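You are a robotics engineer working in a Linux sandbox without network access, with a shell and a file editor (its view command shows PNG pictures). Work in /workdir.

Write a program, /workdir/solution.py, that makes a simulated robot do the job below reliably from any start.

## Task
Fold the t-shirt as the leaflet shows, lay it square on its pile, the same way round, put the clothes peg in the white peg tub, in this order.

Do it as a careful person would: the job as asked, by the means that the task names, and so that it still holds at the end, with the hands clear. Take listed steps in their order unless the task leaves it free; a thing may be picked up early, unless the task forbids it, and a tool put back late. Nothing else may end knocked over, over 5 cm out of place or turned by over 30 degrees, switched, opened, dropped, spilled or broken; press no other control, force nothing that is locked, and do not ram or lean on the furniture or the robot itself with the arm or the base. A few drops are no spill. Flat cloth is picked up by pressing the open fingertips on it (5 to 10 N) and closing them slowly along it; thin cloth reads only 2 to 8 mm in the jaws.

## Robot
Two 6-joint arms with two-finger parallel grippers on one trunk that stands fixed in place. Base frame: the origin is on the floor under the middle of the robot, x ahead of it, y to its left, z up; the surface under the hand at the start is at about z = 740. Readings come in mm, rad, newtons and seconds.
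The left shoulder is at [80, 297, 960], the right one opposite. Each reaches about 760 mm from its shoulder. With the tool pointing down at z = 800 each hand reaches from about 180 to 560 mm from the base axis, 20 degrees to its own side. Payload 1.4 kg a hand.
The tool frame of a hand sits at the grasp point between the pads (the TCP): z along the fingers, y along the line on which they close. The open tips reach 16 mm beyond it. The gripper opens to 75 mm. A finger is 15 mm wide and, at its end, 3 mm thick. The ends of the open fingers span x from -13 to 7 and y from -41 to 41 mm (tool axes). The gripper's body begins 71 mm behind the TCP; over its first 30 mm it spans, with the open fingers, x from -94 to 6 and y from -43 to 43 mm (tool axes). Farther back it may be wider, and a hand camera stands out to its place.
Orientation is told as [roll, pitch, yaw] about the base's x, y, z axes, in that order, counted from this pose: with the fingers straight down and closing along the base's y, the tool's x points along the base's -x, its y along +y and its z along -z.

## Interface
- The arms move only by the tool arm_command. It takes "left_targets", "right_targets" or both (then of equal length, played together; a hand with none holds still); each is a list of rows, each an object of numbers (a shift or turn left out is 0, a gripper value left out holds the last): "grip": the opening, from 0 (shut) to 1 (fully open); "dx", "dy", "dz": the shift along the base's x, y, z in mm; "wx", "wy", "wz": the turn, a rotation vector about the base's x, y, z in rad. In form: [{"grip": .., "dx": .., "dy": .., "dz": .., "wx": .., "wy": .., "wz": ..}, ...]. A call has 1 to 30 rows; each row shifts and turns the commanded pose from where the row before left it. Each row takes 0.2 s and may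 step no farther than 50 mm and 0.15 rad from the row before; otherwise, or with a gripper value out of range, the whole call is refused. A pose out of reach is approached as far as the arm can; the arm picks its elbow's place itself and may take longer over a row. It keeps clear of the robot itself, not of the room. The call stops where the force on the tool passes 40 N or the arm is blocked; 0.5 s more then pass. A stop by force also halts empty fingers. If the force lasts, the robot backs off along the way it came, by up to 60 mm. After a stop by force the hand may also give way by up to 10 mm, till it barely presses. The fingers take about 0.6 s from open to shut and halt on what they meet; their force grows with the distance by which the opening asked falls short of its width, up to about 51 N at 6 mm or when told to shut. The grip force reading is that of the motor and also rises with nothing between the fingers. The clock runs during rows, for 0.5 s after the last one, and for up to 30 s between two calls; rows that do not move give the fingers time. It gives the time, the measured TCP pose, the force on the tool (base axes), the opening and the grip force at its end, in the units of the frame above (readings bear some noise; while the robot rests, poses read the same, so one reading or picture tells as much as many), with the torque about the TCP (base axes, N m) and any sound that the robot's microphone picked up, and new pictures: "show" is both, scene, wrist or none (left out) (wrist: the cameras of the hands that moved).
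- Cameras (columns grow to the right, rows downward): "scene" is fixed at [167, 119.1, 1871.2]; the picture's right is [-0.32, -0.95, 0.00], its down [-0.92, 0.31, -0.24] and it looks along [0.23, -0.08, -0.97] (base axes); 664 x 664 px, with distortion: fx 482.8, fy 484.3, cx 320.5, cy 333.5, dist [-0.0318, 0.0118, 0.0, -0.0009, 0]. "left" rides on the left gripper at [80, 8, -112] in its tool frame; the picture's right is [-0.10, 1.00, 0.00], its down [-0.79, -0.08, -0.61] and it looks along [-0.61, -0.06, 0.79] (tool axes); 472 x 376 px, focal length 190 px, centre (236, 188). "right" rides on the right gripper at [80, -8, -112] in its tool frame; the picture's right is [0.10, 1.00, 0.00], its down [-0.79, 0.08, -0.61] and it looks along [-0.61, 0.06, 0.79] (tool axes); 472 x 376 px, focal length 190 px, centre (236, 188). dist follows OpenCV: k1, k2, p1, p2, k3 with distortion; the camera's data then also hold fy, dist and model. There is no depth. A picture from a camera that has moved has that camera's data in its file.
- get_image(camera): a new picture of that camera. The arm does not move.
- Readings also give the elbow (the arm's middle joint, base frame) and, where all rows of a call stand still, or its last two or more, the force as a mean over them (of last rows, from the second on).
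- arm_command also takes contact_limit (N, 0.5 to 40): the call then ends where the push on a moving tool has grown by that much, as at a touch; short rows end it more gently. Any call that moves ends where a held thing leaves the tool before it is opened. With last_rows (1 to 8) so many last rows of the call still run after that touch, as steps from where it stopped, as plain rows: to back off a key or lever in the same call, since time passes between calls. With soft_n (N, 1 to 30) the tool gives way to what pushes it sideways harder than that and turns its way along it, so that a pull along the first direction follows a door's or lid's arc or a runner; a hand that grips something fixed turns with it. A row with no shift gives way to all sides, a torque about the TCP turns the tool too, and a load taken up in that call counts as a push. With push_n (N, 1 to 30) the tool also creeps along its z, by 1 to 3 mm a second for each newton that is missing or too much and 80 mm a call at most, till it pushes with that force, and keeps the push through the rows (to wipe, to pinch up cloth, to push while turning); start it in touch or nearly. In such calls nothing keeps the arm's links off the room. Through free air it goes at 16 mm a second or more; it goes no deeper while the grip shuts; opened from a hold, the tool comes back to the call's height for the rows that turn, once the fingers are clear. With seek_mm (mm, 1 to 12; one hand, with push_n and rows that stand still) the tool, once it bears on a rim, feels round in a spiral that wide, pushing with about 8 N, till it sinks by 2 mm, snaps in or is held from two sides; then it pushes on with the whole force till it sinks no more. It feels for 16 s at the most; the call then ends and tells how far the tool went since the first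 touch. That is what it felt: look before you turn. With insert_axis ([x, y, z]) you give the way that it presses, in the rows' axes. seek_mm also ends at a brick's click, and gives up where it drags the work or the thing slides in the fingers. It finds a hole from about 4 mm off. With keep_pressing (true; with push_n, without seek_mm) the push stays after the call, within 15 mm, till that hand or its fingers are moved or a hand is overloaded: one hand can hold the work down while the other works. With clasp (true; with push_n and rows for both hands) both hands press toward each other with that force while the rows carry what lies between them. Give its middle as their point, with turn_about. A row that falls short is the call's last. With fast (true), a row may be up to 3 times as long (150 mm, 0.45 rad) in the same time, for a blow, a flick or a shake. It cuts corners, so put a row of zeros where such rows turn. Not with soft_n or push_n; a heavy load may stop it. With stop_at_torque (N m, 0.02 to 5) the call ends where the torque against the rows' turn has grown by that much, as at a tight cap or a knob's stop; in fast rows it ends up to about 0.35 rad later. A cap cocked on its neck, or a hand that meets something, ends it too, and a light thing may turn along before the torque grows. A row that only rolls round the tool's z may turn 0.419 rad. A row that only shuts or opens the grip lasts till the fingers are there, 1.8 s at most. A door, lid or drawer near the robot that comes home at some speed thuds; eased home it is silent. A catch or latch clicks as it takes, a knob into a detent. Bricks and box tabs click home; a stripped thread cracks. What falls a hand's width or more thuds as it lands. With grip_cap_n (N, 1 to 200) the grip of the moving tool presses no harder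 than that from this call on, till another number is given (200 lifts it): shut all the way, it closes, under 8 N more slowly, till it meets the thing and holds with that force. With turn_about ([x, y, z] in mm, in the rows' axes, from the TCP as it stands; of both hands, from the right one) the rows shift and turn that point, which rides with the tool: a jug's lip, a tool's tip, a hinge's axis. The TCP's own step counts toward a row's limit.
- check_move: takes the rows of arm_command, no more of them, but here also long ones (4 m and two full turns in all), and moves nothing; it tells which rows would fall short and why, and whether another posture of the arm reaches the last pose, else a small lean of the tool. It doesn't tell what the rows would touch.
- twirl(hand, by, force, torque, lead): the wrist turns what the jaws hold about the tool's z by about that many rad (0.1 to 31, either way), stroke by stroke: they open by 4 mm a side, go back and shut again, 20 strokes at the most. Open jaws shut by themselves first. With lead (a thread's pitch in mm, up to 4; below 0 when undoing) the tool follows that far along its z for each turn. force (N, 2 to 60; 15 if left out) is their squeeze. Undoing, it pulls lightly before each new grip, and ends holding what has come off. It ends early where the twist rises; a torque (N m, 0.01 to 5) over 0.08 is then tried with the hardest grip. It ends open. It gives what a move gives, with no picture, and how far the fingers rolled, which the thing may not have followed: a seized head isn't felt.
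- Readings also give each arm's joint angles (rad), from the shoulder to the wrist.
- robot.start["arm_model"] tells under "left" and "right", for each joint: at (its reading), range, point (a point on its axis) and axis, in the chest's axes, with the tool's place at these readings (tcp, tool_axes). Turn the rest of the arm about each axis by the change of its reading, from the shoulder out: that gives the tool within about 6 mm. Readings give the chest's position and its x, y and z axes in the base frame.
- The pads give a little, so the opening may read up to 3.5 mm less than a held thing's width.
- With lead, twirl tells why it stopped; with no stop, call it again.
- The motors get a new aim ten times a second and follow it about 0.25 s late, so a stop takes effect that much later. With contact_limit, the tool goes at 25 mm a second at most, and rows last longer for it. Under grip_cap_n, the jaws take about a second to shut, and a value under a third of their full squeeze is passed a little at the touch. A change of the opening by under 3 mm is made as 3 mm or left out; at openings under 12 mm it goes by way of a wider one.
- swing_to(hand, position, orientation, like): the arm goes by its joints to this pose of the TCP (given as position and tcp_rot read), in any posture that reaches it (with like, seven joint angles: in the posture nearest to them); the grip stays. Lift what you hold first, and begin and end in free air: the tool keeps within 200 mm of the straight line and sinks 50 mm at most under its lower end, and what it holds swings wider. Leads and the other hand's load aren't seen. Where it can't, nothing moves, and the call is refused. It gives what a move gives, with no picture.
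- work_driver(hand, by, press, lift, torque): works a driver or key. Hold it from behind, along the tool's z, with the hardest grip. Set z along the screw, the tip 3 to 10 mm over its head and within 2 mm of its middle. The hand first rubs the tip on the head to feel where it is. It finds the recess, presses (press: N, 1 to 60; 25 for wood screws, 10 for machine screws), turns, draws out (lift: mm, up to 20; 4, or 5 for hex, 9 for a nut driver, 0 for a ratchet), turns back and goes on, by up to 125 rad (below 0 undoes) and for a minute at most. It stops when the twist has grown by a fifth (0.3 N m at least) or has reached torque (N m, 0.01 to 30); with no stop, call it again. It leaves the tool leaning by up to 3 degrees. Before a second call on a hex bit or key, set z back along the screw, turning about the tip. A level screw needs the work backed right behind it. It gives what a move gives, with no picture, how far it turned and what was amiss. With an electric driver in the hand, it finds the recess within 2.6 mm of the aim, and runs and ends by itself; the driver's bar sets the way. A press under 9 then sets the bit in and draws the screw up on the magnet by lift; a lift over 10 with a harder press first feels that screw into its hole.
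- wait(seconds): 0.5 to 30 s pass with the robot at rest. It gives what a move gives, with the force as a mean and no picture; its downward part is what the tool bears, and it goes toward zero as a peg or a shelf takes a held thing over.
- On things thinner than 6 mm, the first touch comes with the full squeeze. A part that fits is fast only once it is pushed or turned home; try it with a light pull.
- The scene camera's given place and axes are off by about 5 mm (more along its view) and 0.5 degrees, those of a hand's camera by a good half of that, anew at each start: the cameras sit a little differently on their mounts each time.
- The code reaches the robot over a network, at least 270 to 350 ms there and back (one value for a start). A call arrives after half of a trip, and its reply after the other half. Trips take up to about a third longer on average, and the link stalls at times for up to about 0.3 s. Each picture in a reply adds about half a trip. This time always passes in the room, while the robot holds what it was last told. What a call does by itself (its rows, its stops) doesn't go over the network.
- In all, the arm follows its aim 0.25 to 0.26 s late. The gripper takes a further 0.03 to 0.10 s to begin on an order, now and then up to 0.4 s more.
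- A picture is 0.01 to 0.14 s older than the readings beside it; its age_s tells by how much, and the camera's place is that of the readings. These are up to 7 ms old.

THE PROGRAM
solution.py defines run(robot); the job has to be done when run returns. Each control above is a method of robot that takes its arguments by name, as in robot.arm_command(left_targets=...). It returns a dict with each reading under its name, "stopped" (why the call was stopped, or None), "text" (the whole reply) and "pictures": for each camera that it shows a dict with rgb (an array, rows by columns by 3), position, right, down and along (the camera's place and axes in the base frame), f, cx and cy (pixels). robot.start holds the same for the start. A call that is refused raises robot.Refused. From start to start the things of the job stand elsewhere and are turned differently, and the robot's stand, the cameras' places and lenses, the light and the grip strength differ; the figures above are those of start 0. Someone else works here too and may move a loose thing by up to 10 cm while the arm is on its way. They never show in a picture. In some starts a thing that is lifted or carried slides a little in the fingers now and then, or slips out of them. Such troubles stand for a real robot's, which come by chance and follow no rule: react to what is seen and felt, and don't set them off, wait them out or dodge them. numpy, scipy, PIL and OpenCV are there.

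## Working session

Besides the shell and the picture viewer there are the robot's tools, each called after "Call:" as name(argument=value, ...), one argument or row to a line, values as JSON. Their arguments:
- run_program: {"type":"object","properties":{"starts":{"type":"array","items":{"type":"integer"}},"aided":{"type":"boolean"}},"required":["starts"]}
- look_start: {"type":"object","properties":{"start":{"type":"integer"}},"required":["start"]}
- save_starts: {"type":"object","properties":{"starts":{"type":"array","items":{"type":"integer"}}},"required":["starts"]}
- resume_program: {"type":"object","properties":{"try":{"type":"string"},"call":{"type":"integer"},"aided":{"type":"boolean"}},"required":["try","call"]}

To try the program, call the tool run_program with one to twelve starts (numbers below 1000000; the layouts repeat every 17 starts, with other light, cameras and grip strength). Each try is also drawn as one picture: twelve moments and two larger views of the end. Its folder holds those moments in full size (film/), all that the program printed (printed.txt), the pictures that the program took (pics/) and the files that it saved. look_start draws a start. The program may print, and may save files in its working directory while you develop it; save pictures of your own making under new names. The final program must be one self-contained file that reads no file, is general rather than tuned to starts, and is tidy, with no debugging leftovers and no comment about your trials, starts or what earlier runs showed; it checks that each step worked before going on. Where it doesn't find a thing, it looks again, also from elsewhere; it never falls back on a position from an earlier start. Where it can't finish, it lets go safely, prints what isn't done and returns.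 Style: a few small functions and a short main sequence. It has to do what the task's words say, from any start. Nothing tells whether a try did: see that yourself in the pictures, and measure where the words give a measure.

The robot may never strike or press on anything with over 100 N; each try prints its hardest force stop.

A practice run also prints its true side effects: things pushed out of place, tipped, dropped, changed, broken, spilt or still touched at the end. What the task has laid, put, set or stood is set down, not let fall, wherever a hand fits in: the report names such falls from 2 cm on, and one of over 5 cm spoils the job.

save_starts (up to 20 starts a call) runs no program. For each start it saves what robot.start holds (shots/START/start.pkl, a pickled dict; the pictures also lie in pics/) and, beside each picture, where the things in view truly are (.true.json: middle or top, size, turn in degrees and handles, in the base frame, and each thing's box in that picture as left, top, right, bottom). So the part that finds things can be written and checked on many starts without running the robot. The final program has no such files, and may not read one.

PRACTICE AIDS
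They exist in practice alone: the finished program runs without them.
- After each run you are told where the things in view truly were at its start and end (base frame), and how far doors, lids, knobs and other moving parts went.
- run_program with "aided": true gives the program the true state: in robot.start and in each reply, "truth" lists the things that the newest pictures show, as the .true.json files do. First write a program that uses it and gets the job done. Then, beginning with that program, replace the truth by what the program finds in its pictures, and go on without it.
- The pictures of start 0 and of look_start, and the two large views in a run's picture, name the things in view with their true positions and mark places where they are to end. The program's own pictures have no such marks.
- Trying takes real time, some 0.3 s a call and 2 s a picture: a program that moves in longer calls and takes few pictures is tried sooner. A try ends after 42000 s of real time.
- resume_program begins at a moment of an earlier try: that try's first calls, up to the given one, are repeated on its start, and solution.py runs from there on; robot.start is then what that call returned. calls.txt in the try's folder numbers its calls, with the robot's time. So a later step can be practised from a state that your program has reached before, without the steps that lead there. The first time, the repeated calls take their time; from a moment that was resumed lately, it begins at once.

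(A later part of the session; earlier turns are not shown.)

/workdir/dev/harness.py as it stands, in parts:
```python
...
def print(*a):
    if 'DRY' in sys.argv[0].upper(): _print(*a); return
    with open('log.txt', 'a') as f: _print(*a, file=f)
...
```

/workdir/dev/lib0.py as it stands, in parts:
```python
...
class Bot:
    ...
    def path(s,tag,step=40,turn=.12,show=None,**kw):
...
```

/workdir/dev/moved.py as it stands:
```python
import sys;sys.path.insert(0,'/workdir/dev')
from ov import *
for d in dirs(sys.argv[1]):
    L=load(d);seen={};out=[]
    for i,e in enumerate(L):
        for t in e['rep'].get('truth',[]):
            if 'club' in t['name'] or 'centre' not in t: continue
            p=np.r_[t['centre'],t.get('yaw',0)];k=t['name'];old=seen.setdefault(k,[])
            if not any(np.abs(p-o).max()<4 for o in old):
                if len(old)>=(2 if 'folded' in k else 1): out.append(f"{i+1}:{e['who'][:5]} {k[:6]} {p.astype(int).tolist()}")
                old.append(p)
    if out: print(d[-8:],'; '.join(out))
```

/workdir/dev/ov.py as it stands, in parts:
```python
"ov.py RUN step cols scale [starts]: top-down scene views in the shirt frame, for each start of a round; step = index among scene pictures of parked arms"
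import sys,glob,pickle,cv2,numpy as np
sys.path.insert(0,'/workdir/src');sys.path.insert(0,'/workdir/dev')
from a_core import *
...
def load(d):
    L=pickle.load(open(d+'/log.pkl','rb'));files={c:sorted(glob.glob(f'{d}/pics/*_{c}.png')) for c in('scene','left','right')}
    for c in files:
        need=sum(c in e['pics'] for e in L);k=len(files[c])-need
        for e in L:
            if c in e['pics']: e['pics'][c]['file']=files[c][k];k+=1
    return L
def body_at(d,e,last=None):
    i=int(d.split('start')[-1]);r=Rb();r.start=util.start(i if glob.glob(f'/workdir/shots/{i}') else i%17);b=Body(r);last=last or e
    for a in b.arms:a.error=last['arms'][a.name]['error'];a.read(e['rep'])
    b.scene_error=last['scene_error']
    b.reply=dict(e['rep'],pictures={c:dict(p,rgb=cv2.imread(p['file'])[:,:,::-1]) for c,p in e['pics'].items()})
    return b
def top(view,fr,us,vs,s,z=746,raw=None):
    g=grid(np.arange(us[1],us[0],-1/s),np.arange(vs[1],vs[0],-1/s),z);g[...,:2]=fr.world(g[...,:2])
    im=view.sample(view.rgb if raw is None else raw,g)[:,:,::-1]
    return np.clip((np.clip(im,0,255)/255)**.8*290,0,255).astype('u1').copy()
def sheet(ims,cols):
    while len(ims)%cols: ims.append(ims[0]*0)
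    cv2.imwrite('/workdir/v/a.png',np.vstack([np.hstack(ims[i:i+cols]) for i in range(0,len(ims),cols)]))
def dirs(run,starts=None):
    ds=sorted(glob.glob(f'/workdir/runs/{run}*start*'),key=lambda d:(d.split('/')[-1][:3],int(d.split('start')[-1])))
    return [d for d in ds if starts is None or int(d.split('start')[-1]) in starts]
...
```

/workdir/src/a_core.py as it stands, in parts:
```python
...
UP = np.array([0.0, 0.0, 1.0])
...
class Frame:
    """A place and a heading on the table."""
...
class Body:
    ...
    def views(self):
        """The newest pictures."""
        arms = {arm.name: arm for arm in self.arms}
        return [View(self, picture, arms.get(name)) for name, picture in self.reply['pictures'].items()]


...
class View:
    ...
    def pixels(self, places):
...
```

```bash
cd /workdir && cat > dev/st.py <<'E'
"st.py RUN tags cols scale [starts]: top-down scene views at the parks with these tags"
import sys;sys.path.insert(0,'/workdir/dev')
from ov import *
run,tags,cols,s=sys.argv[1],sys.argv[2].split(','),int(sys.argv[3]),float(sys.argv[4]);ims=[]
for tag in tags:
  for d in dirs(run,eval(sys.argv[5]) if len(sys.argv)>5 else None):
    L=load(d);E=[e for e in L if e.get('notes',{}).get('tag')==tag]
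    if not E: ims.append(np.zeros_like(ims[-1]));continue
    e=E[-1];b=body_at(d,e);v=[v for v in b.views() if v.arm is None][0];n=e['notes']
    t=[t for x in L[:L.index(e)+1] for t in x['rep'].get('truth',[]) if 'club' in t['name']][-1] if 0 else None
    if 'pile' in n: fr,z=Frame(*n['pile']),797
    else:
        P=[x['notes']['pack'] for x in L[:[id(x) for x in L].index(id(e))+1] if 'pack' in x.get('notes',{})]
        fr,z=Frame(P[-1][0],0),752
    im=top(v,fr,(-190,190),(-170,170),s,z=z,raw=b.reply['pictures']['scene']['rgb'])
    cv2.rectangle(im,(int((170-107)*s),int((190-122)*s)),(int((170+107)*s),int((190+122)*s)),(0,0,255),1)
    cv2.putText(im,d.split('start')[-1]+' '+tag,(3,14),0,.5,(0,0,255),1);ims.append(im)
sheet(ims,cols)
E
python dev/st.py 012 hem,turn,spin,laid,slid 12 0.44
```

```text
(no output)
```

View /workdir/v/a.png

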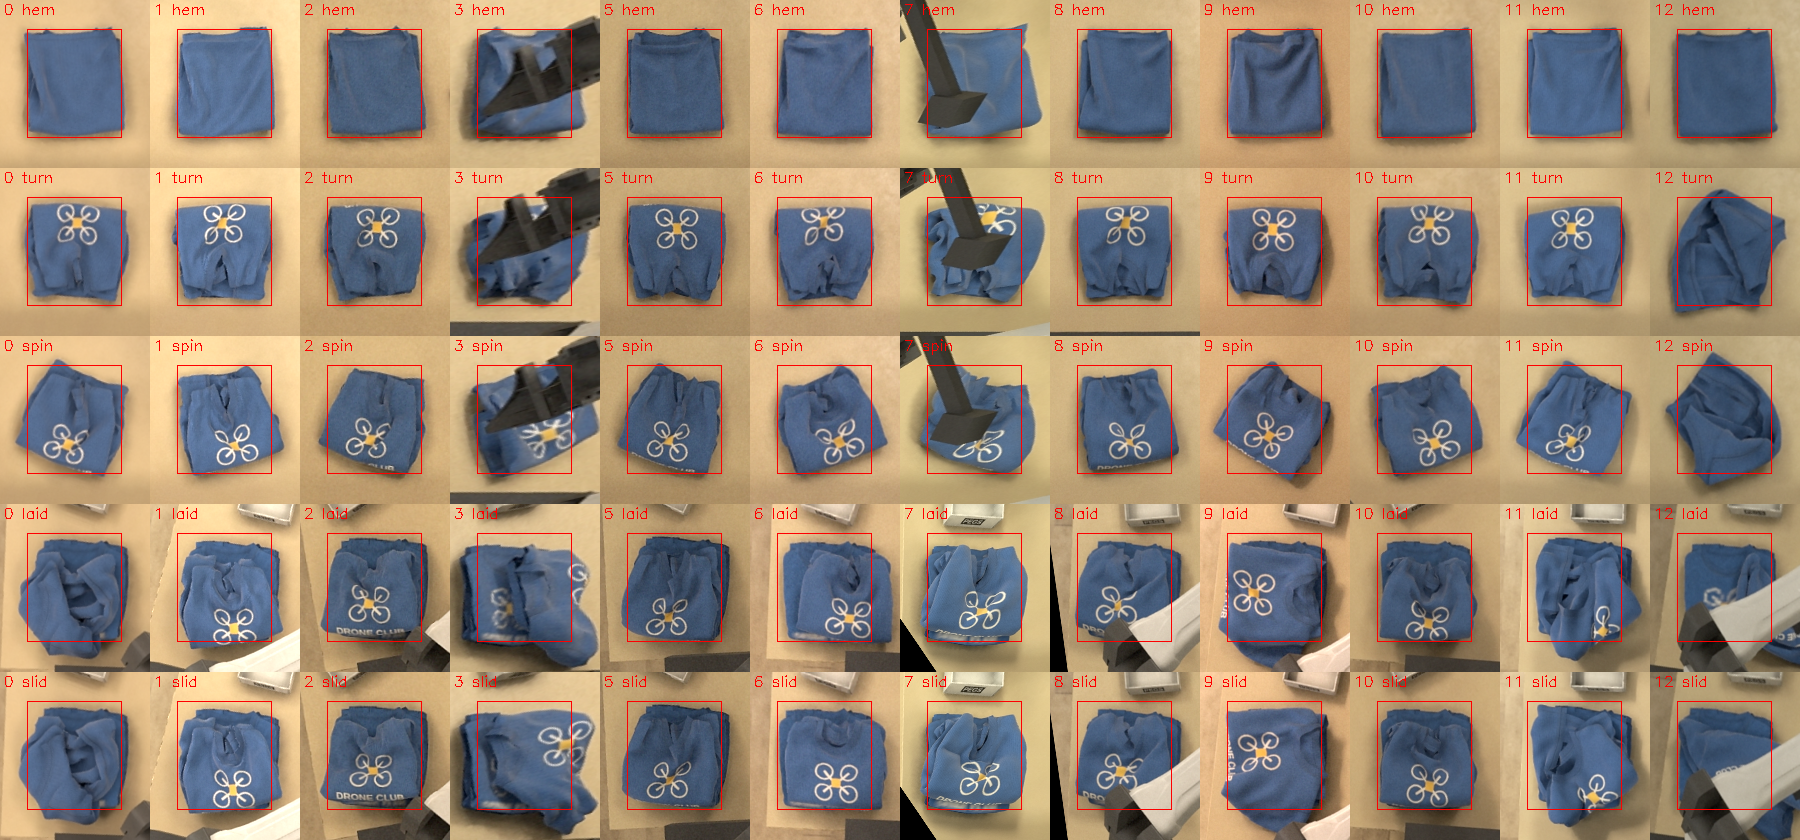

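```bash
cd /workdir && for s in 0 1 2 5 8 12; do echo "== $s $(grep variant runs/012_start$s/log.txt)"; awk '/   pack/{n++} n==1' runs/012_start$s/log.txt | grep -E "pack|scoop|level|turn_over|unhand|!!" | cut -c1-4,15-22,31-135 | sed 's/np.float64//g'; done 2>&1 | head -120
```

```text
== 0 variant 0 ((24, 28, 7, 4, 466, 35), (57, 4, 38, 40), (180, 4), 42)
   p  -6.8] .8 213.9] 1.0 2.9
 62 t=192.8 l tip [478.6  97.6 760.5] miss [ -3.4   2.8 -10.5] F [0.8, 0.4, 5.2] w 67.3 0.1 
 62 t=192.8 r tip [ 483.1 -106.   766.8] miss [-3.8 -1.2 -4.2] F [0.0, -0.2, 6.4] w 67.3 0.2 
   lloat64(-p.float64(-4.2)]
 63 t=194.9 l tip [488.3  83.7 760.6] miss [ 5.6 19.7  0. ] F [-5.4, 3.7, 3.5] w 67.3 0.1 
 63 t=194.9 r tip [490.  -93.  768.7] miss [  3.9 -19.1   1.9] F [7.7, -9.5, 5.3] w 67.6 0.0 
 64 t=197.4 l tip [488.2  64.7 755.5] miss [5.5 0.7 4. ] F [-8.8, 1.2, 4.7] w 5.3 51.3 
 64 t=197.4 r tip [484.3 -72.7 758.7] miss [-1.8  1.2  0.9] F [-6.6, -1.3, 3.0] w 5.7 50.9 
 65 t=201.7 l tip [504.9  93.6 961. ] miss [-4.9  0.6 -6.8] F [7.6, -0.6, 0.1] w 5.3 51.4 
 65 t=201.7 r tip [503.6 -53.5 956. ] miss [ -6.2  -0.5 -11.8] F [7.5, 0.9, 0.3] w 5.3 51.7 
 66 t=207.5 l tip [304.6  95.3 761. ] miss [-0.4  2.3 -5. ] F [1.2, -0.3, 4.5] w 5.3 50.7 
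 66 t=207.5 r tip [302.8 -53.9 758.9] miss [-2.2 -1.  -7.1] F [2.1, -0.9, 3.7] w 5.3 51.6 
 67 t=211.4 l tip [300.7 150.7 857.7] miss [ 7.1 -7.3 11.7] F [1.8, -2.8, 0.9] w 37.6 0.1 
 67 t=211.4 r tip [ 293.5 -112.8  851.3] miss [-0.   5.1  5.3] F [0.4, 3.7, -0.2] w 38.0 0.1 
== 1 variant 1 ((24, 28, 7, 8, 474, 35), (62, 4, 38, 40), (-180, 4), 33)
   p -92.6] .7 212.1] 1.0 2.73
 68 t=206.7 l tip [485.3  14.  762.6] miss [ -4.9   3.2 -10.1] F [-8.9, 1.7, 6.7] w 67.5 0.0 
 68 t=206.7 r tip [ 490.4 -193.8  766.3] miss [-4.5 -1.3 -6.3] F [-2.0, 1.2, 6.1] w 67.2 0.1 
   lloat64(-p.float64(-6.3)]
 69 t=208.6 l tip [497.3  -8.5 764.6] miss [ 6.3 14.3  2. ] F [-8.4, 6.0, 6.7] w 67.8 0.0 
 69 t=208.6 r tip [ 496.7 -172.   769.3] miss [  2.6 -13.1   2.9] F [7.7, -8.1, -0.7] w 67.5 0.0 
 70 t=211.2 l tip [490.3 -19.2 749.4] miss [-0.7  3.6 -2.5] F [-7.9, 2.3, 3.7] w 5.4 53.8 
 70 t=211.2 r tip [ 495.1 -159.1  758.3] miss [ 1.  -0.2  2.6] F [-10.5, 0.8, 4.1] w 5.8 54.5 
 71 t=215.6 l tip [508.   38.9 958.3] miss [ -3.7  -0.5 -11.4] F [7.6, -1.6, -0.1] w 5.1 54.4 
 71 t=215.6 r tip [ 506.2 -105.4  962.1] miss [-5.5 -0.7 -7.6] F [9.7, 0.1, 0.3] w 5.8 54.1 
 72 t=221.4 l tip [305.2  39.2 762. ] miss [ 0.2 -0.2 -4. ] F [2.1, 1.5, 4.1] w 5.1 54.1 
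 72 t=221.4 r tip [ 304.  -100.7  762.7] miss [-1.   4.  -3.3] F [2.2, -1.0, 5.0] w 5.8 54.1 
 73 t=225.5 l tip [293.2 101.7 848.5] miss [-0.4 -2.6  2.5] F [1.3, -3.9, -0.6] w 38.1 0.1 
 73 t=225.5 r tip [ 298.2 -165.6  854.7] miss [4.7 4.1 8.7] F [2.6, 3.4, 1.5] w 37.8 0.0 
== 2 variant 2 ((30, 28, 7, 8, 466, 45), (52, 4, 38, 40), (180, 6), 42)
   p -39.6] .8 210.2] 0.875 2.73
 63 t=192.2 l tip [486.8  60.6 764.1] miss [-1.2  1.7 -5.1] F [0.9, 1.5, 6.7] w 68.6 0.1 
 63 t=192.2 r tip [ 491.9 -133.2  765.3] miss [-4.5 -1.7 -3.9] F [-0.5, 1.2, 7.2] w 67.6 0.0 
   lloat64(-.float64(-3.9)]
 64 t=194.3 l tip [490.5  36.2 766. ] miss [1.3 5.4 1.9] F [-9.7, 2.9, 3.1] w 69.0 0.1 
 64 t=194.3 r tip [ 498.2 -113.8  768.1] miss [  3.  -10.5   2.8] F [8.3, -4.4, -0.6] w 68.0 0.0 
 65 t=196.7 l tip [491.7  31.4 761. ] miss [2.5 0.6 4.1] F [-9.5, 2.4, 3.5] w 5.3 53.4 
 65 t=196.7 r tip [ 495.5 -103.8  759.2] miss [ 0.3 -0.4  1. ] F [-8.1, 0.0, 2.8] w 4.8 53.1 
 66 t=201.1 l tip [505.8  86.6 964.3] miss [-4.  -1.4 -3.6] F [8.0, -1.7, 0.0] w 5.3 54.2 
 66 t=201.1 r tip [506.2 -54.7 961.4] miss [-3.7 -0.4 -6.4] F [8.4, 1.2, -0.7] w 4.6 53.0 
 67 t=206.7 l tip [300.   89.1 763.1] miss [-5.   1.  -2.9] F [2.3, -1.1, 3.8] w 5.1 53.5 
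 67 t=206.7 r tip [305.4 -54.7 759.2] miss [ 0.4 -0.5 -6.8] F [3.4, 0.0, 5.4] w 4.6 53.5 
 68 t=210.6 l tip [294.3 149.1 854.4] miss [ 0.8 -3.9  8.4] F [0.2, -0.9, -2.0] w 37.8 0.0 
 68 t=210.6 r tip [ 296.5 -116.7  853.5] miss [2.9 2.5 7.5] F [1.2, 3.9, 0.0] w 37.8 0.1 
== 5 variant 5 ((30, 32, 7, 4, 462, 35), (62, 7, 42, 40), (180, 2.5), 42)
   p  23.7] .2 211.3] 1.0 2.67
 62 t=187.3 l tip [469.8 130.8 760.3] miss [ -4.2   4.1 -12.3] F [0.5, -0.4, 4.7] w 67.3 0.0 
 62 t=187.3 r tip [475.4 -77.3 768.6] miss [-3.5 -1.5 -4.1] F [-0.3, 1.2, 6.7] w 67.7 0.0 
   lloat64(-p.float64(-4.1)]
 63 t=189.7 l tip [480.2  98.4 763.2] miss [5.2 9.3 2.9] F [5.5, 4.5, -0.5] w 67.5 0.0 
 63 t=189.7 r tip [480.1 -41.9 771.1] miss [ 2.1 -3.7  2.5] F [2.4, -0.4, -0.1] w 68.0 0.0 
 64 t=192.1 l tip [475.8  91.1 751.7] miss [0.8 2.  2.1] F [-8.3, 0.5, 3.9] w 8.3 7.6 
 64 t=192.1 r tip [479.7 -40.  759.8] miss [ 1.7 -1.8  1.9] F [-8.0, -2.0, 3.8] w 5.8 58.7 
 65 t=196.3 l tip [502.   93.2 957.1] miss [-1.2  2.6 -4.1] F [8.2, 0.2, -0.2] w 8.1 6.6 
 65 t=196.3 r tip [500.3 -54.4 953.3] miss [-2.9 -3.7 -7.9] F [8.1, 1.2, 0.4] w 5.6 59.3 
 66 t=202.0 l tip [302.   90.8 764.8] miss [-3.   0.1 -1.2] F [2.7, 1.4, 4.4] w 7.9 6.7 
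 66 t=202.0 r tip [305.2 -53.  759.9] miss [ 0.2 -2.3 -6.1] F [1.9, 1.1, 5.2] w 5.2 59.0 
 67 t=205.6 l tip [303.9 149.4 859.3] miss [10.4 -6.2 13.3] F [2.9, -2.5, 0.6] w 38.3 0.1 
 67 t=205.6 r tip [ 292.5 -112.2  851.3] miss [-1.   3.4  5.3] F [-1.2, 2.0, -1.6] w 38.5 0.0 
== 8 variant 8 ((36, 28, 7, 8, 466, 35), (52, 7, 42, 46), (-180, 4), 33)
   p -67.8] 0.5 206.8] 0.875 2.64
 65 t=191.4 l tip [484.3  23.9 764.4] miss [-0.9  2.  -4.8] F [-2.7, -0.7, 6.5] w 68.6 0.1 
 65 t=191.4 r tip [ 471.8 -166.4  767.3] miss [-3.1 -1.3 -1.9] F [0.6, 0.0, 5.9] w 68.5 0.1 
   lloat64(-.float64(-1.9)]
 66 t=193.2 l tip [489.4   3.2 765.6] miss [ 6.  13.5  1.2] F [-8.9, 6.9, 7.3] w 69.0 0.2 
 66 t=193.2 r tip [ 478.6 -138.6  769.7] miss [ 1.9 -5.7  2.4] F [6.1, -2.8, -0.7] w 68.7 0.1 
 67 t=195.6 l tip [485.3  -7.6 759.7] miss [1.9 2.7 2.5] F [-8.4, 2.7, 3.1] w 5.0 55.0 
 67 t=195.6 r tip [ 479.9 -134.8  763.6] miss [ 3.2 -1.8  3.5] F [-2.7, -1.2, 3.5] w 8.3 10.0 
 68 t=199.9 l tip [500.1  39.8 954.9] miss [-4.4 -1.  -7.6] F [7.4, -2.3, 0.2] w 5.0 54.9 
 68 t=199.9 r tip [501.1 -96.  959.5] miss [-3.4 -0.  -3. ] F [9.2, -0.6, 0.2] w 8.3 9.5 
 69 t=205.5 l tip [304.9  45.4 760.5] miss [-0.1  4.5 -5.5] F [2.7, 1.2, 3.3] w 4.8 53.7 
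 69 t=205.5 r tip [296.9 -99.8 759.3] miss [-8.1 -3.9 -6.7] F [2.7, 0.2, 4.4] w 8.3 9.5 
 70 t=209.2 l tip [296.   98.7 854.8] miss [ 2.5 -7.1  8.8] F [0.9, -2.7, -1.7] w 38.5 0.0 
 70 t=209.2 r tip [ 304.2 -153.8  863.8] miss [10.6  7.1 17.8] F [-0.8, 2.4, -3.6] w 37.5 0.0 
== 12 variant 12 ((30, 28, 10, 4, 470, 25), (52, 4, 34, 40), (-180, 6), 20)
   p9 -130.329.9 218. ] 1.0 2.79
 65 t=194.3 l tip [491.7 -25.2 766.2] miss [-2.   2.3 -3. ] F [1.2, 0.6, 6.7] w 67.6 0.1 
 65 t=194.3 r tip [ 505.  -229.1  764.2] miss [ 1.2 -3.5 -5. ] F [3.7, 0.0, 5.0] w 68.8 0.0 
   lloat64(-.float64(-5.0)]
 66 t=196.4 l tip [500.1 -45.  768.4] miss [5.1 6.7 2.3] F [-10.2, 4.4, 3.1] w 68.0 0.0 
 66 t=196.4 r tip [ 507.6 -216.8  765.5] miss [  5.1 -15.4   1.3] F [11.2, -6.3, -0.8] w 69.0 0.2 
 67 t=198.7 l tip [498.7 -50.1 762.7] miss [3.7 1.5 3.7] F [-10.0, 3.7, 3.6] w 4.0 57.8 
 67 t=198.7 r tip [ 509.2 -205.1  762.9] miss [ 6.7 -3.7  5.9] F [-3.1, -0.1, 3.3] w 4.8 57.9 
 68 t=203.0 l tip [507.    0.8 960.6] miss [-2.9 -1.2 -7.3] F [7.0, -2.9, -0.3] w 4.0 58.0 
 68 t=203.0 r tip [ 509.8 -158.6  968.8] miss [-0.1 -2.7  0.8] F [7.3, -1.7, 0.2] w 4.6 58.0 
 69 t=208.7 l tip [303.4   5.1 761.7] miss [-1.6  3.1 -4.3] F [2.3, 0.1, 4.3] w 4.0 57.7 
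 69 t=208.7 r tip [ 311.  -152.4  768.5] miss [6.  3.5 2.5] F [-0.1, -1.6, 2.2] w 4.4 57.5 
 70 t=212.5 l tip [295.1  61.9 855.2] miss [ 1.5 -5.2  9.2] F [-2.5, -1.6, -4.1] w 37.8 0.1 
 70 t=212.5 r tip [ 297.6 -217.1  855.5] miss [4.  3.8 9.5] F [-0.7, 3.1, 1.4] w 38.2 0.0 
```

```bash
cd /workdir && cat > dev/sq.py <<'E'
"sq.py RUN starts who cams cols scale first last: wrist pictures, turned upright"
import sys;sys.path.insert(0,'/workdir/dev')
from ov import *
run,starts,who,cams,cols,s=sys.argv[1],eval(sys.argv[2]),sys.argv[3].split(','),sys.argv[4].split(','),int(sys.argv[5]),float(sys.argv[6]);sel=eval(sys.argv[7]) if len(sys.argv)>7 else slice(None)
ims=[]
for d in dirs(run,starts):
  L=load(d)
  for c in cams:
    for i,e in [(i,e) for i,e in enumerate(L) if e['who'] in who and c in e['pics']][sel]:
        im=cv2.imread(e['pics'][c]['file']);b=body_at(d,e);v=[v for v in b.views() if (v.arm.name if v.arm else 'scene')==c][0]
        if c=='scene':
            m=np.mean([e['arms'][a]['tip'] for a in e['moved']],0);p=v.pixels(m[None])[0];w=int(230*v.lens[0,0]/np.linalg.norm(v.place-m))
            im=cv2.getRectSubPix(im,(2*w,2*w),tuple(map(float,p)))
        else:
            p=v.pixels(v.arm.tip[None])[0]*.5+np.array([236,150])*.5;u=UP@v.axes;a=np.degrees(np.arctan2(u[0],-u[1]))
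            M=cv2.getRotationMatrix2D(tuple(map(float,p)),float(a),1);M[:,2]+=150-p;im=cv2.warpAffine(im,M,(300,300))
        im=cv2.resize(im,(int(300*s),)*2,interpolation=cv2.INTER_CUBIC);im=np.clip((im/255)**.8*290,0,255).astype('u1')
        cv2.putText(im,d.split('start')[-1]+':'+str(i+1)+c[0],(3,18),0,.6,(0,0,255),2);ims.append(im)
sheet(ims,cols)
E
python dev/sq.py 012 [0,1,8] scoop,turn_over left,right 8 0.75 "slice(0,4)"
```

```text
(no output)
```

View /workdir/v/a.png

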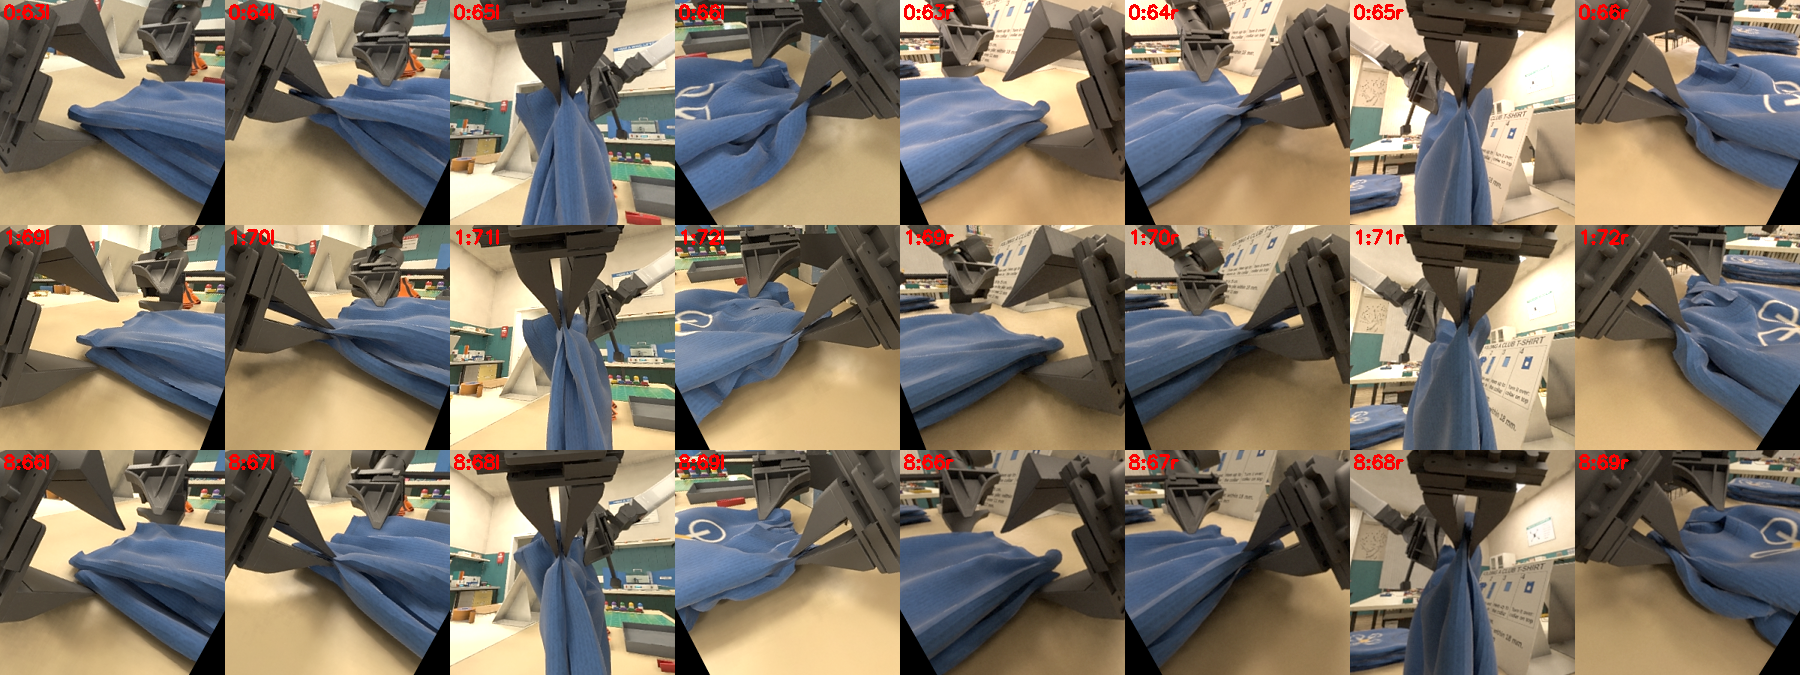

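```bash
cd /workdir && grep -H -B2 "!!" runs/012_start*/log.txt | grep -E "NOT OK|!!" | sed 's/runs.012_start//; s/.log.txt//' | cut -c1-150 | head -40; python dev/moved.py 012 | head -20; grep -H "on pile" runs/012_start*/log.txt | sed 's/runs.012_start//; s/.log.txt//' | cut -c1-40 | tr '\n' ' '; for s in 0 5; do grep -E "^ *[0-9]+ " runs/012_start$s/log.txt | awk '{T=substr($4,3);t=substr($3,3); if(p){d[$2]+=T-p;s[$2]+=t-q};p=T;q=t} END{for(k in d)printf "%s %d/%d ",k,d[k],s[k];print ""}'; done
```

```text
0- 94 scoop     t=293.4 T=75429 l tip [448.4 123.8 764. ] miss [0. 0. 0.] F [2.3, -3.0, -1.1] w 68.0 0.1 NOT OK
0- 94 scoop     t=293.4 T=75429 r tip [412.1 -75.7 767.5] miss [0. 0. 0.] F [3.3, 0.8, -0.5] w 67.6 0.0 NOT OK
0:    !! stopped in row 6 (right hand): the force on the tool passed its limit at 40 N (the readings are from after the stop); the commanded pose is n
10- 99 scoop     t=295.7 T=75306 l tip [396.6 145.  761.2] miss [0. 0. 0.] F [2.8, -2.3, -3.1] w 67.0 0.1 NOT OK
10- 99 scoop     t=295.7 T=75306 r tip [449.9 -55.  765.3] miss [0. 0. 0.] F [5.4, 2.0, -1.8] w 66.8 0.1 NOT OK
10:    !! stopped in row 4 (left hand): the force on the tool passed its limit at 40 N (the readings are from after the stop); the commanded pose is n
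12- 95 scoop     t=288.9 T=75558 l tip [401.6  28.8 765.5] miss [0. 0. 0.] F [2.3, 0.8, 1.4] w 68.0 0.2 NOT OK
12- 95 scoop     t=288.9 T=75558 r tip [ 486.2 -142.5  763.6] miss [0. 0. 0.] F [-0.4, -0.3, 1.0] w 68.0 0.0 NOT OK
12:    !! stopped in row 6 (left hand): the force on the tool passed its limit at 47 N (the readings are from after the stop); the commanded pose is n
2- 95 scoop     t=290.9 T=75378 l tip [413.1 143.3 761.6] miss [0. 0. 0.] F [1.6, 0.9, 1.1] w 68.2 0.0 NOT OK
2- 95 scoop     t=290.9 T=75378 r tip [389.4 -75.3 765.8] miss [0. 0. 0.] F [2.0, -0.3, 1.9] w 68.2 0.1 NOT OK
2:    !! stopped in row 6 (right hand): the force on the tool passed its limit at 52 N (the readings are from after the stop); the commanded pose is n
3- 55 pinch     t=164.6 T=73095 l tip [268.4 159.3 741.3] miss [0. 0. 0.] F [-0.5, -0.9, 1.8] w 16.3 0.0 NOT OK
3:    !! stopped in row 12 (left hand): the force on the tool passed its limit at 40 N (the readings are from after the stop); the commanded pose is n
3- 61 pinch     t=175.7 T=73583 l tip [263.9 165.4 743.2] miss [0. 0. 0.] F [0.3, 0.5, 3.1] w 51.0 0.1 NOT OK
3:    !! stopped in row 5 (left hand): the force on the tool passed its limit at 40 N (the readings are from after the stop); the commanded pose is no
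6- 55 pinch     t=163.9 T=73033 l tip [258.8 156.7 744.3] miss [0. 0. 0.] F [-1.2, 0.8, 4.0] w 35.9 0.4 NOT OK
6:    !! stopped in row 5 (left hand): the force on the tool passed its limit at 40 N (the readings are from after the stop); the commanded pose is no
6- 61 pinch     t=175.2 T=73507 l tip [259.4 156.  744.6] miss [0. 0. 0.] F [-0.7, -0.1, 3.7] w 42.9 0.1 NOT OK
6:    !! stopped in row 5 (left hand): the force on the tool passed its limit at 40 N (the readings are from after the stop); the commanded pose is no
6-106 scoop     t=315.0 T=76494 l tip [401.2 152.6 762.7] miss [0. 0. 0.] F [2.0, -1.9, -1.3] w 68.5 0.1 NOT OK
6-106 scoop     t=315.0 T=76494 r tip [453.5 -37.7 768.7] miss [0. 0. 0.] F [4.1, 2.7, -1.7] w 68.1 0.2 NOT OK
6:    !! stopped in row 5 (left hand): the force on the tool passed its limit at 40 N (the readings are from after the stop); the commanded pose is no
7- 94 scoop     t=286.0 T=75652 l tip [452.2  -6.8 763.1] miss [0. 0. 0.] F [6.3, -3.3, -2.8] w 67.7 0.1 NOT OK
7- 94 scoop     t=286.0 T=75652 r tip [ 385.  -194.7  763.7] miss [0. 0. 0.] F [2.0, 1.3, -0.1] w 68.0 0.0 NOT OK
7:    !! stopped in row 5 (right hand): the force on the tool passed its limit at 40 N (the readings are from after the stop); the commanded pose is n
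8- 90 scoop     t=269.6 T=74932 l tip [384.3  56.8 759.8] miss [0. 0. 0.] F [-2.7, 3.9, 4.7] w 67.6 0.0 NOT OK
8- 90 scoop     t=269.6 T=74932 r tip [ 419.1 -134.8  768. ] miss [0. 0. 0.] F [1.0, -0.7, 0.4] w 67.1 0.1 NOT OK
8:    !! stopped in row 4 (left hand): the force on the tool passed its limit at 40 N (the readings are from after the stop); the commanded pose is no
2_start1 59:let_g leafle [1001, 65, 873, 90]; 103:unhan folded [363, 320, 771, -79]; 103:unhan folded [377, 322, 750, -81]
2_start2 54:let_g leafle [1001, 115, 873, 90]
2_start5 94:scoop clothe [418, -198, 748, -17]; 99:unhan folded [317, 411, 771, -96]; 99:unhan folded [325, 399, 750, -98]
2_start6 123:shove folded [310, 509, 771, -88]; 123:shove folded [321, 503, 750, -90]
2_start7 99:unhan folded [373, 302, 771, -92]; 99:unhan folded [382, 293, 750, -94]
2_start8 56:let_g leafle [1001, 65, 873, 90]; 95:unhan folded [382, 343, 771, -92]; 95:unhan folded [391, 335, 750, -94]
_start11 53:let_g leafle [1001, 115, 873, 90]; 98:unhan folded [379, 395, 771, -92]; 98:unhan folded [388, 385, 750, -94]
_start12 56:let_g leafle [1001, 15, 873, 90]; 123:shove folded [363, 304, 771, -88]; 123:shove folded [376, 301, 750, -89]
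0:   on pile [-39.4   3.4] -1.8 [-151.7  0:   on pile [-31.3   4.8] -3.1 [-143.5  0:   on pile [-31.1   5.8] -3.3 [-142.5  1:   on pile [-24.7  -4.9] 8.0 [  73.4   1:   on pile [-25.8  -8.3] 5.6 [  76.8   1:   on pile [-15.9  -4. ] 7.6 [  84.1   10:   on pile [-26.7  -1.6] -0.7 [  58.3 10:   on pile [-21.8  -3.7] -1.9 [  66.9 10:   on pile [-21.3  -3.8] -1.9 [  66.9 11:   on pile [ -5.8 -35.8] 17.9 [ 100.7 11:   on pile [  0.5 -29. ] 16.9 [ 116.  11:   on pile [  2.6 -17.9] 14.5 [ 117.1 12:   on pile [ -48.5 -153. ] -13.5 [-10 12:   on pile [-30.8 -62.8] 14.1 [  42.9 12:   on pile [-30.5 -35.4] 8.0 [  49.   2:   on pile [-10.5   2. ] -2.4 [-96.1 1 2:   on pile [-10.6   0.9] -1.4 [-99.3 1 2:   on pile [-10.6   0.9] -1.4 [-99.3 1 3:   on pile [-19.7 -80.7] 0.9 [  88.5   3:   on pile [ -7.4 -46.5] -4.8 [  94.2  3:   on pile [-10.3 -41.9] -0.3 [  89.6  5:   on pile [-8.7  7.6] -5.2 [ -87.6  1 5:   on pile [-7.4  7.4] -5.2 [ -86.6  1 5:   on pile [-6.9  6.9] -5.3 [ -86.6  1 6:   on pile [-11.6 -52.1] -5.4 [  84.6  6:   on pile [-11.5 -35.1] -5.1 [  86.4  6:   on pile [-13.1 -32.6] -4.6 [  84.6  7:   on pile [-12.2   5.7] -3.6 [ -87.   7:   on pile [-11.7   5.5] -3.6 [ -85.   7:   on pile [-11.4   5.4] -3.6 [ -85.   8:   on pile [-8.9  3.3] -3.0 [ -87.2  1 8:   on pile [-8.6  3.3] -2.9 [ -87.2  1 8:   on pile [-8.6  3.3] -2.9 [ -87.2  1 9:   on pile [-30.7  24.1] -18.7 [ -90.4 9:   on pile [-32.1  12.9] -8.7 [ 100.8  9:   on pile [-24.2  16.4] -10.7 [ 102.9 travel 558/186 carry 731/13 unhand 326/7 turn_over 656/10 let_go 645/14 flip 1106/18 hover 143/54 shove 1529/30 fold_hem 469/9 pinch 887/19 scoop 503/13 slide 134/4 
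travel 569/182 carry 829/12 unhand 309/7 turn_over 754/9 let_go 684/13 flip 1100/18 hover 135/51 shove 1458/29 fold_hem 483/9 pinch 777/19 scoop 434/13 slide 130/4 
```

```bash
cd /workdir && cat > dev/wp.py <<'E'
"wp.py RUN starts which cols scale: top-down wrist views at the n-th measuring of the pack"
import sys;sys.path.insert(0,'/workdir/dev')
from ov import *
run,starts,ns,cols,s=sys.argv[1],eval(sys.argv[2]),eval(sys.argv[3]),int(sys.argv[4]),float(sys.argv[5]);ims=[]
for n in ns:
  for d in dirs(run,starts):
    L=load(d);I=[i for i,e in enumerate(L) if 'pack' in e.get('notes',{})];i=I[min(n,len(I)-1)];o,h,size=L[i]['notes']['pack'];fr=Frame(o,h)
    vs={v.arm.name:v for v in body_at(d,L[i]).views()};a,b=(top(vs[c],fr,(-150,160),(-135,135),s,z=755) for c in('left','right'))
    vs={v.arm.name:v for v in body_at(d,L[i-1]).views()};a2,b2=(top(vs[c],fr,(-150,160),(-135,135),s,z=755) for c in('left','right'))
    w=a.shape[1]//2;k=int(150*s);im=np.vstack([np.hstack([a[:k,:w],b[:k,w:]]),np.hstack([a2[k:,:w],b2[k:,w:]])])
    im=np.clip((im.astype(float)-20)*1.45,0,255).astype('u1')
    cv2.putText(im,f"{d.split('start')[-1]}:{n} {size[0]:.0f}x{size[1]:.0f} {h:.0f}",(3,14),0,.5,(0,0,255),1);ims.append(im)
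sheet(ims,cols)
E
python dev/wp.py 012 [0,1,2,5,8,10] [0,1,2] 6 0.95
```

```text
(no output)
```

View /workdir/v/a.png

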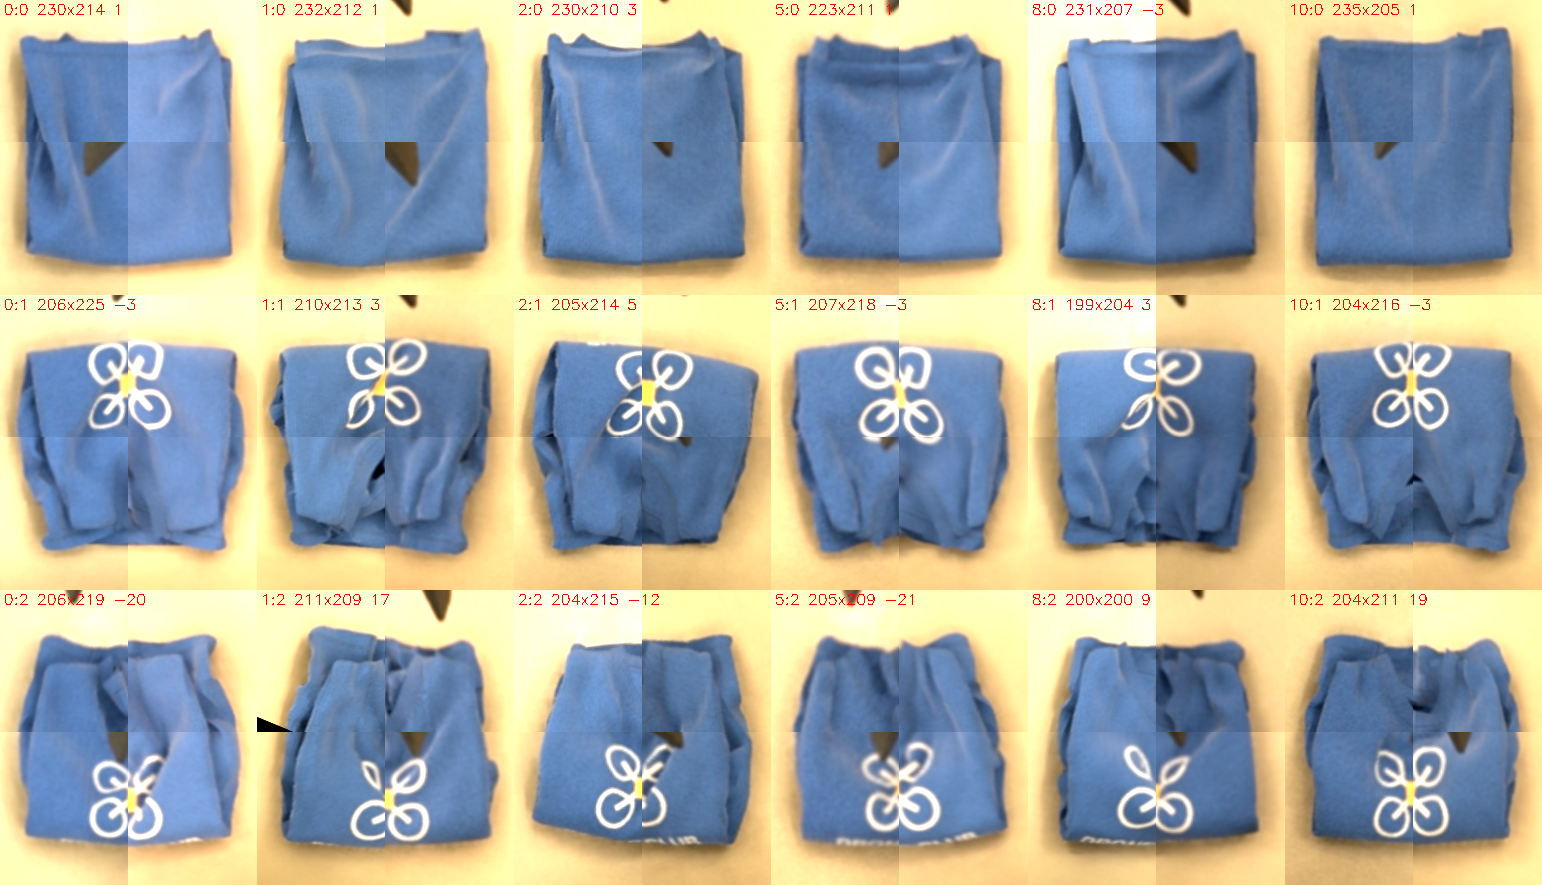

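```bash
cd /workdir && grep -h "!!" runs/012_start3/log.txt runs/012_start8/log.txt | cut -c140-420; for s in 6 3 2; do grep -E "shove|on pile" runs/012_start$s/log.txt | cut -c1-4,15-22,31-125 | tail -8; done; for s in 0 2 5 8; do grep -A1 "   pack" runs/012_start$s/log.txt | grep truth | cut -c1-130; done; python - <<'E'
import sys;sys.path.insert(0,'dev')
from ov import *
np.set_printoptions(precision=0,suppress=True,linewidth=170)
for s in 3,6,0:
    L=load(f'runs/012_start{s}')
    for e in L[50:58]:
        if e['who']=='pinch': a=e['arms']['left'];print(s,np.degrees(a['q']),a['tip'],e['rep']['left_elbow'])
E
```

```text
pose is now the measured one
ose is now the measured one
ose is now the measured one
122 t=370.3 l tip [292.7 491.1 792.7] miss [-2.9 -2.5  3.7] F [-0.5, 0.8, 8.7] w 75.1 0.1 
123 t=372.2 l tip [294.8 534.5 793.8] miss [ -6.4 -11.1   4.8] F [-4.2, -7.5, 4.0] w 75.1 0.1 
124 t=374.6 l tip [308.2 548.9 880.1] miss [7.  3.2 1.1] F [1.3, -0.3, -2.8] w 75.1 0.2 
   o1.5 -35.[  86.4   40.   -94.3   79.3 -112.6 -131.1   74.6 -128.7]
134 t=403.7 l tip [292.8 497.3 791.6] miss [-2.6 -3.4  2.6] F [0.6, 1.8, 7.8] w 75.1 0.0 
135 t=405.6 l tip [291.8 519.1 791.5] miss [-10.8 -16.8   2.5] F [-4.1, -8.2, 4.1] w 75.1 0.0 
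136 t=407.9 l tip [307.9 536.4 878.5] miss [ 5.3  0.5 -0.5] F [1.6, -1.1, -3.3] w 75.1 0.0 
   o3.1 -32.[  84.6   44.1  -99.2   81.5 -111.5 -128.2   73.6 -127.6]
120 t=371.8 l tip [353.  460.7 793.1] miss [-3.7 -1.6  4.1] F [-0.4, 1.5, 10.9] w 74.8 0.0 
121 t=374.5 l tip [369.1 518.9 793.1] miss [-10.5 -23.4   4.1] F [-5.6, -11.2, 6.6] w 74.8 0.0 
122 t=376.7 l tip [386.8 541.1 879.2] miss [ 7.2 -1.2  0.2] F [0.2, -1.3, -3.1] w 74.8 0.0 
   o7.4 -46.[  94.2   54.3  -56.1   59.1 -158.2 -168.6   90.6 -130.9]
130 t=402.0 l tip [366.1 495.4 792.3] miss [-3.9 -0.7  3.3] F [1.5, 2.8, 10.6] w 74.8 0.1 
131 t=404.0 l tip [368.7 522.7 793.1] miss [ -6.5 -19.6   4.1] F [-6.3, -10.2, 6.1] w 74.8 0.0 
132 t=406.2 l tip [382.9 541.4 881.2] miss [ 7.8 -0.9  2.2] F [0.1, -0.9, -2.6] w 74.8 0.0 
   o0.3 -41.[  89.6   70.2  -72.6   43.5 -157.4 -164.6   99.1 -116.6]
109 t=338.4 l tip [306.3 380.5 793.6] miss [-0.8 -1.1  4.6] F [0.4, 1.0, 9.2] w 74.7 0.0 
110 t=340.3 l tip [307.2 379.3 792.7] miss [-9.9  1.4  3.7] F [-5.8, 2.3, 9.9] w 74.5 0.0 
111 t=342.5 l tip [318.5 378.3 874.6] miss [ 1.4  0.4 -4.4] F [-0.9, 0.5, -1.7] w 74.9 0.1 
   o0.6   0.[-99.3 108.4 -92.5 -97.5  71.9 -97.   77.6  89.8]
119 t=363.5 l tip [302.5 378.3 792.5] miss [-4.3 -2.3  3.5] F [-0.1, 0.8, 10.4] w 74.7 0.0 
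120 t=365.4 l tip [304.8 376.  791.8] miss [-12.3  -1.8   2.8] F [-6.3, 2.4, 8.0] w 74.7 0.1 
121 t=367.7 l tip [323.4 378.7 879.9] miss [6.3 0.9 0.9] F [-0.6, 0.6, -3.4] w 74.9 0.2 
   o0.6   0.[-99.3 108.4 -92.5 -97.5  71.9 -97.   77.6  89.8]
   truth [[[532, 112, 755], [313, 102, 748], [317, -114, 757], [550, -86, 757]], 788, [535, 3, 742]]
   truth [[[270, 126, 752], [262, -61, 742], [462, -83, 756], [477, 133, 750]], 789, [303, 21, 785]]
   truth [[[336, 180, 753], [257, -22, 749], [453, -79, 750], [523, 90, 742]], 787, [448, 54, 776]]
   truth [[[314, 164, 752], [275, -49, 749], [478, -70, 749], [516, 109, 742]], 787, [447, 63, 765]]
   truth [[[538, 69, 762], [313, 63, 756], [323, -150, 760], [537, -134, 747]], 781, [542, -30, 742]]
   truth [[[463, 132, 748], [252, 113, 749], [275, -55, 741], [452, -83, 747]], 789, [295, 47, 749]]
   truth [[[320, 176, 748], [250, -27, 749], [463, -67, 749], [491, 95, 742]], 790, [438, 9, 749]]
   truth [[[312, 166, 749], [259, -38, 748], [474, -67, 748], [491, 99, 742]], 788, [444, 7, 749]]
   truth [[[508, 130, 748], [298, 126, 759], [303, -86, 758], [511, -76, 744]], 777, [521, 29, 742]]
   truth [[[260, 113, 748], [256, -53, 741], [452, -87, 744], [468, 128, 753]], 789, [281, 28, 781]]
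   truth [[[327, 165, 745], [259, -39, 752], [467, -69, 748], [511, 72, 742]], 789, [461, 29, 785]]
   truth [[[311, 151, 745], [275, -62, 753], [485, -63, 748], [508, 85, 742]], 789, [465, 35, 783]]
   truth [[[312, 35, 767], [301, -168, 759], [533, -163, 758], [538, 12, 753]], 783, [524, -84, 742]]
   truth [[[448, 68, 748], [252, 46, 752], [255, -129, 747], [455, -137, 750]], 790, [277, -34, 751]]
   truth [[[472, 48, 748], [263, 32, 753], [300, -170, 749], [488, -125, 742]], 788, [457, -47, 752]]
3 [ 24.  13. 155.  -4.  62. -59.] [268. 159. 741.] [133.9, 267.0, 1217.0]
6 [ 29.  10. 158.  -9.  68. -54.] [259. 157. 744.] [117.1, 268.1, 1220.0]
0 [ 43.  16. 149. -16.  74. -38.] [276.  86. 742.] [128.0, 236.8, 1214.0]
```

```bash
cd /workdir && python dev/sq.py 012 [2,5,8] turn_over,carry left,right,scene 10 0.6 "slice(0,5)"
```

```text
(no output)
```

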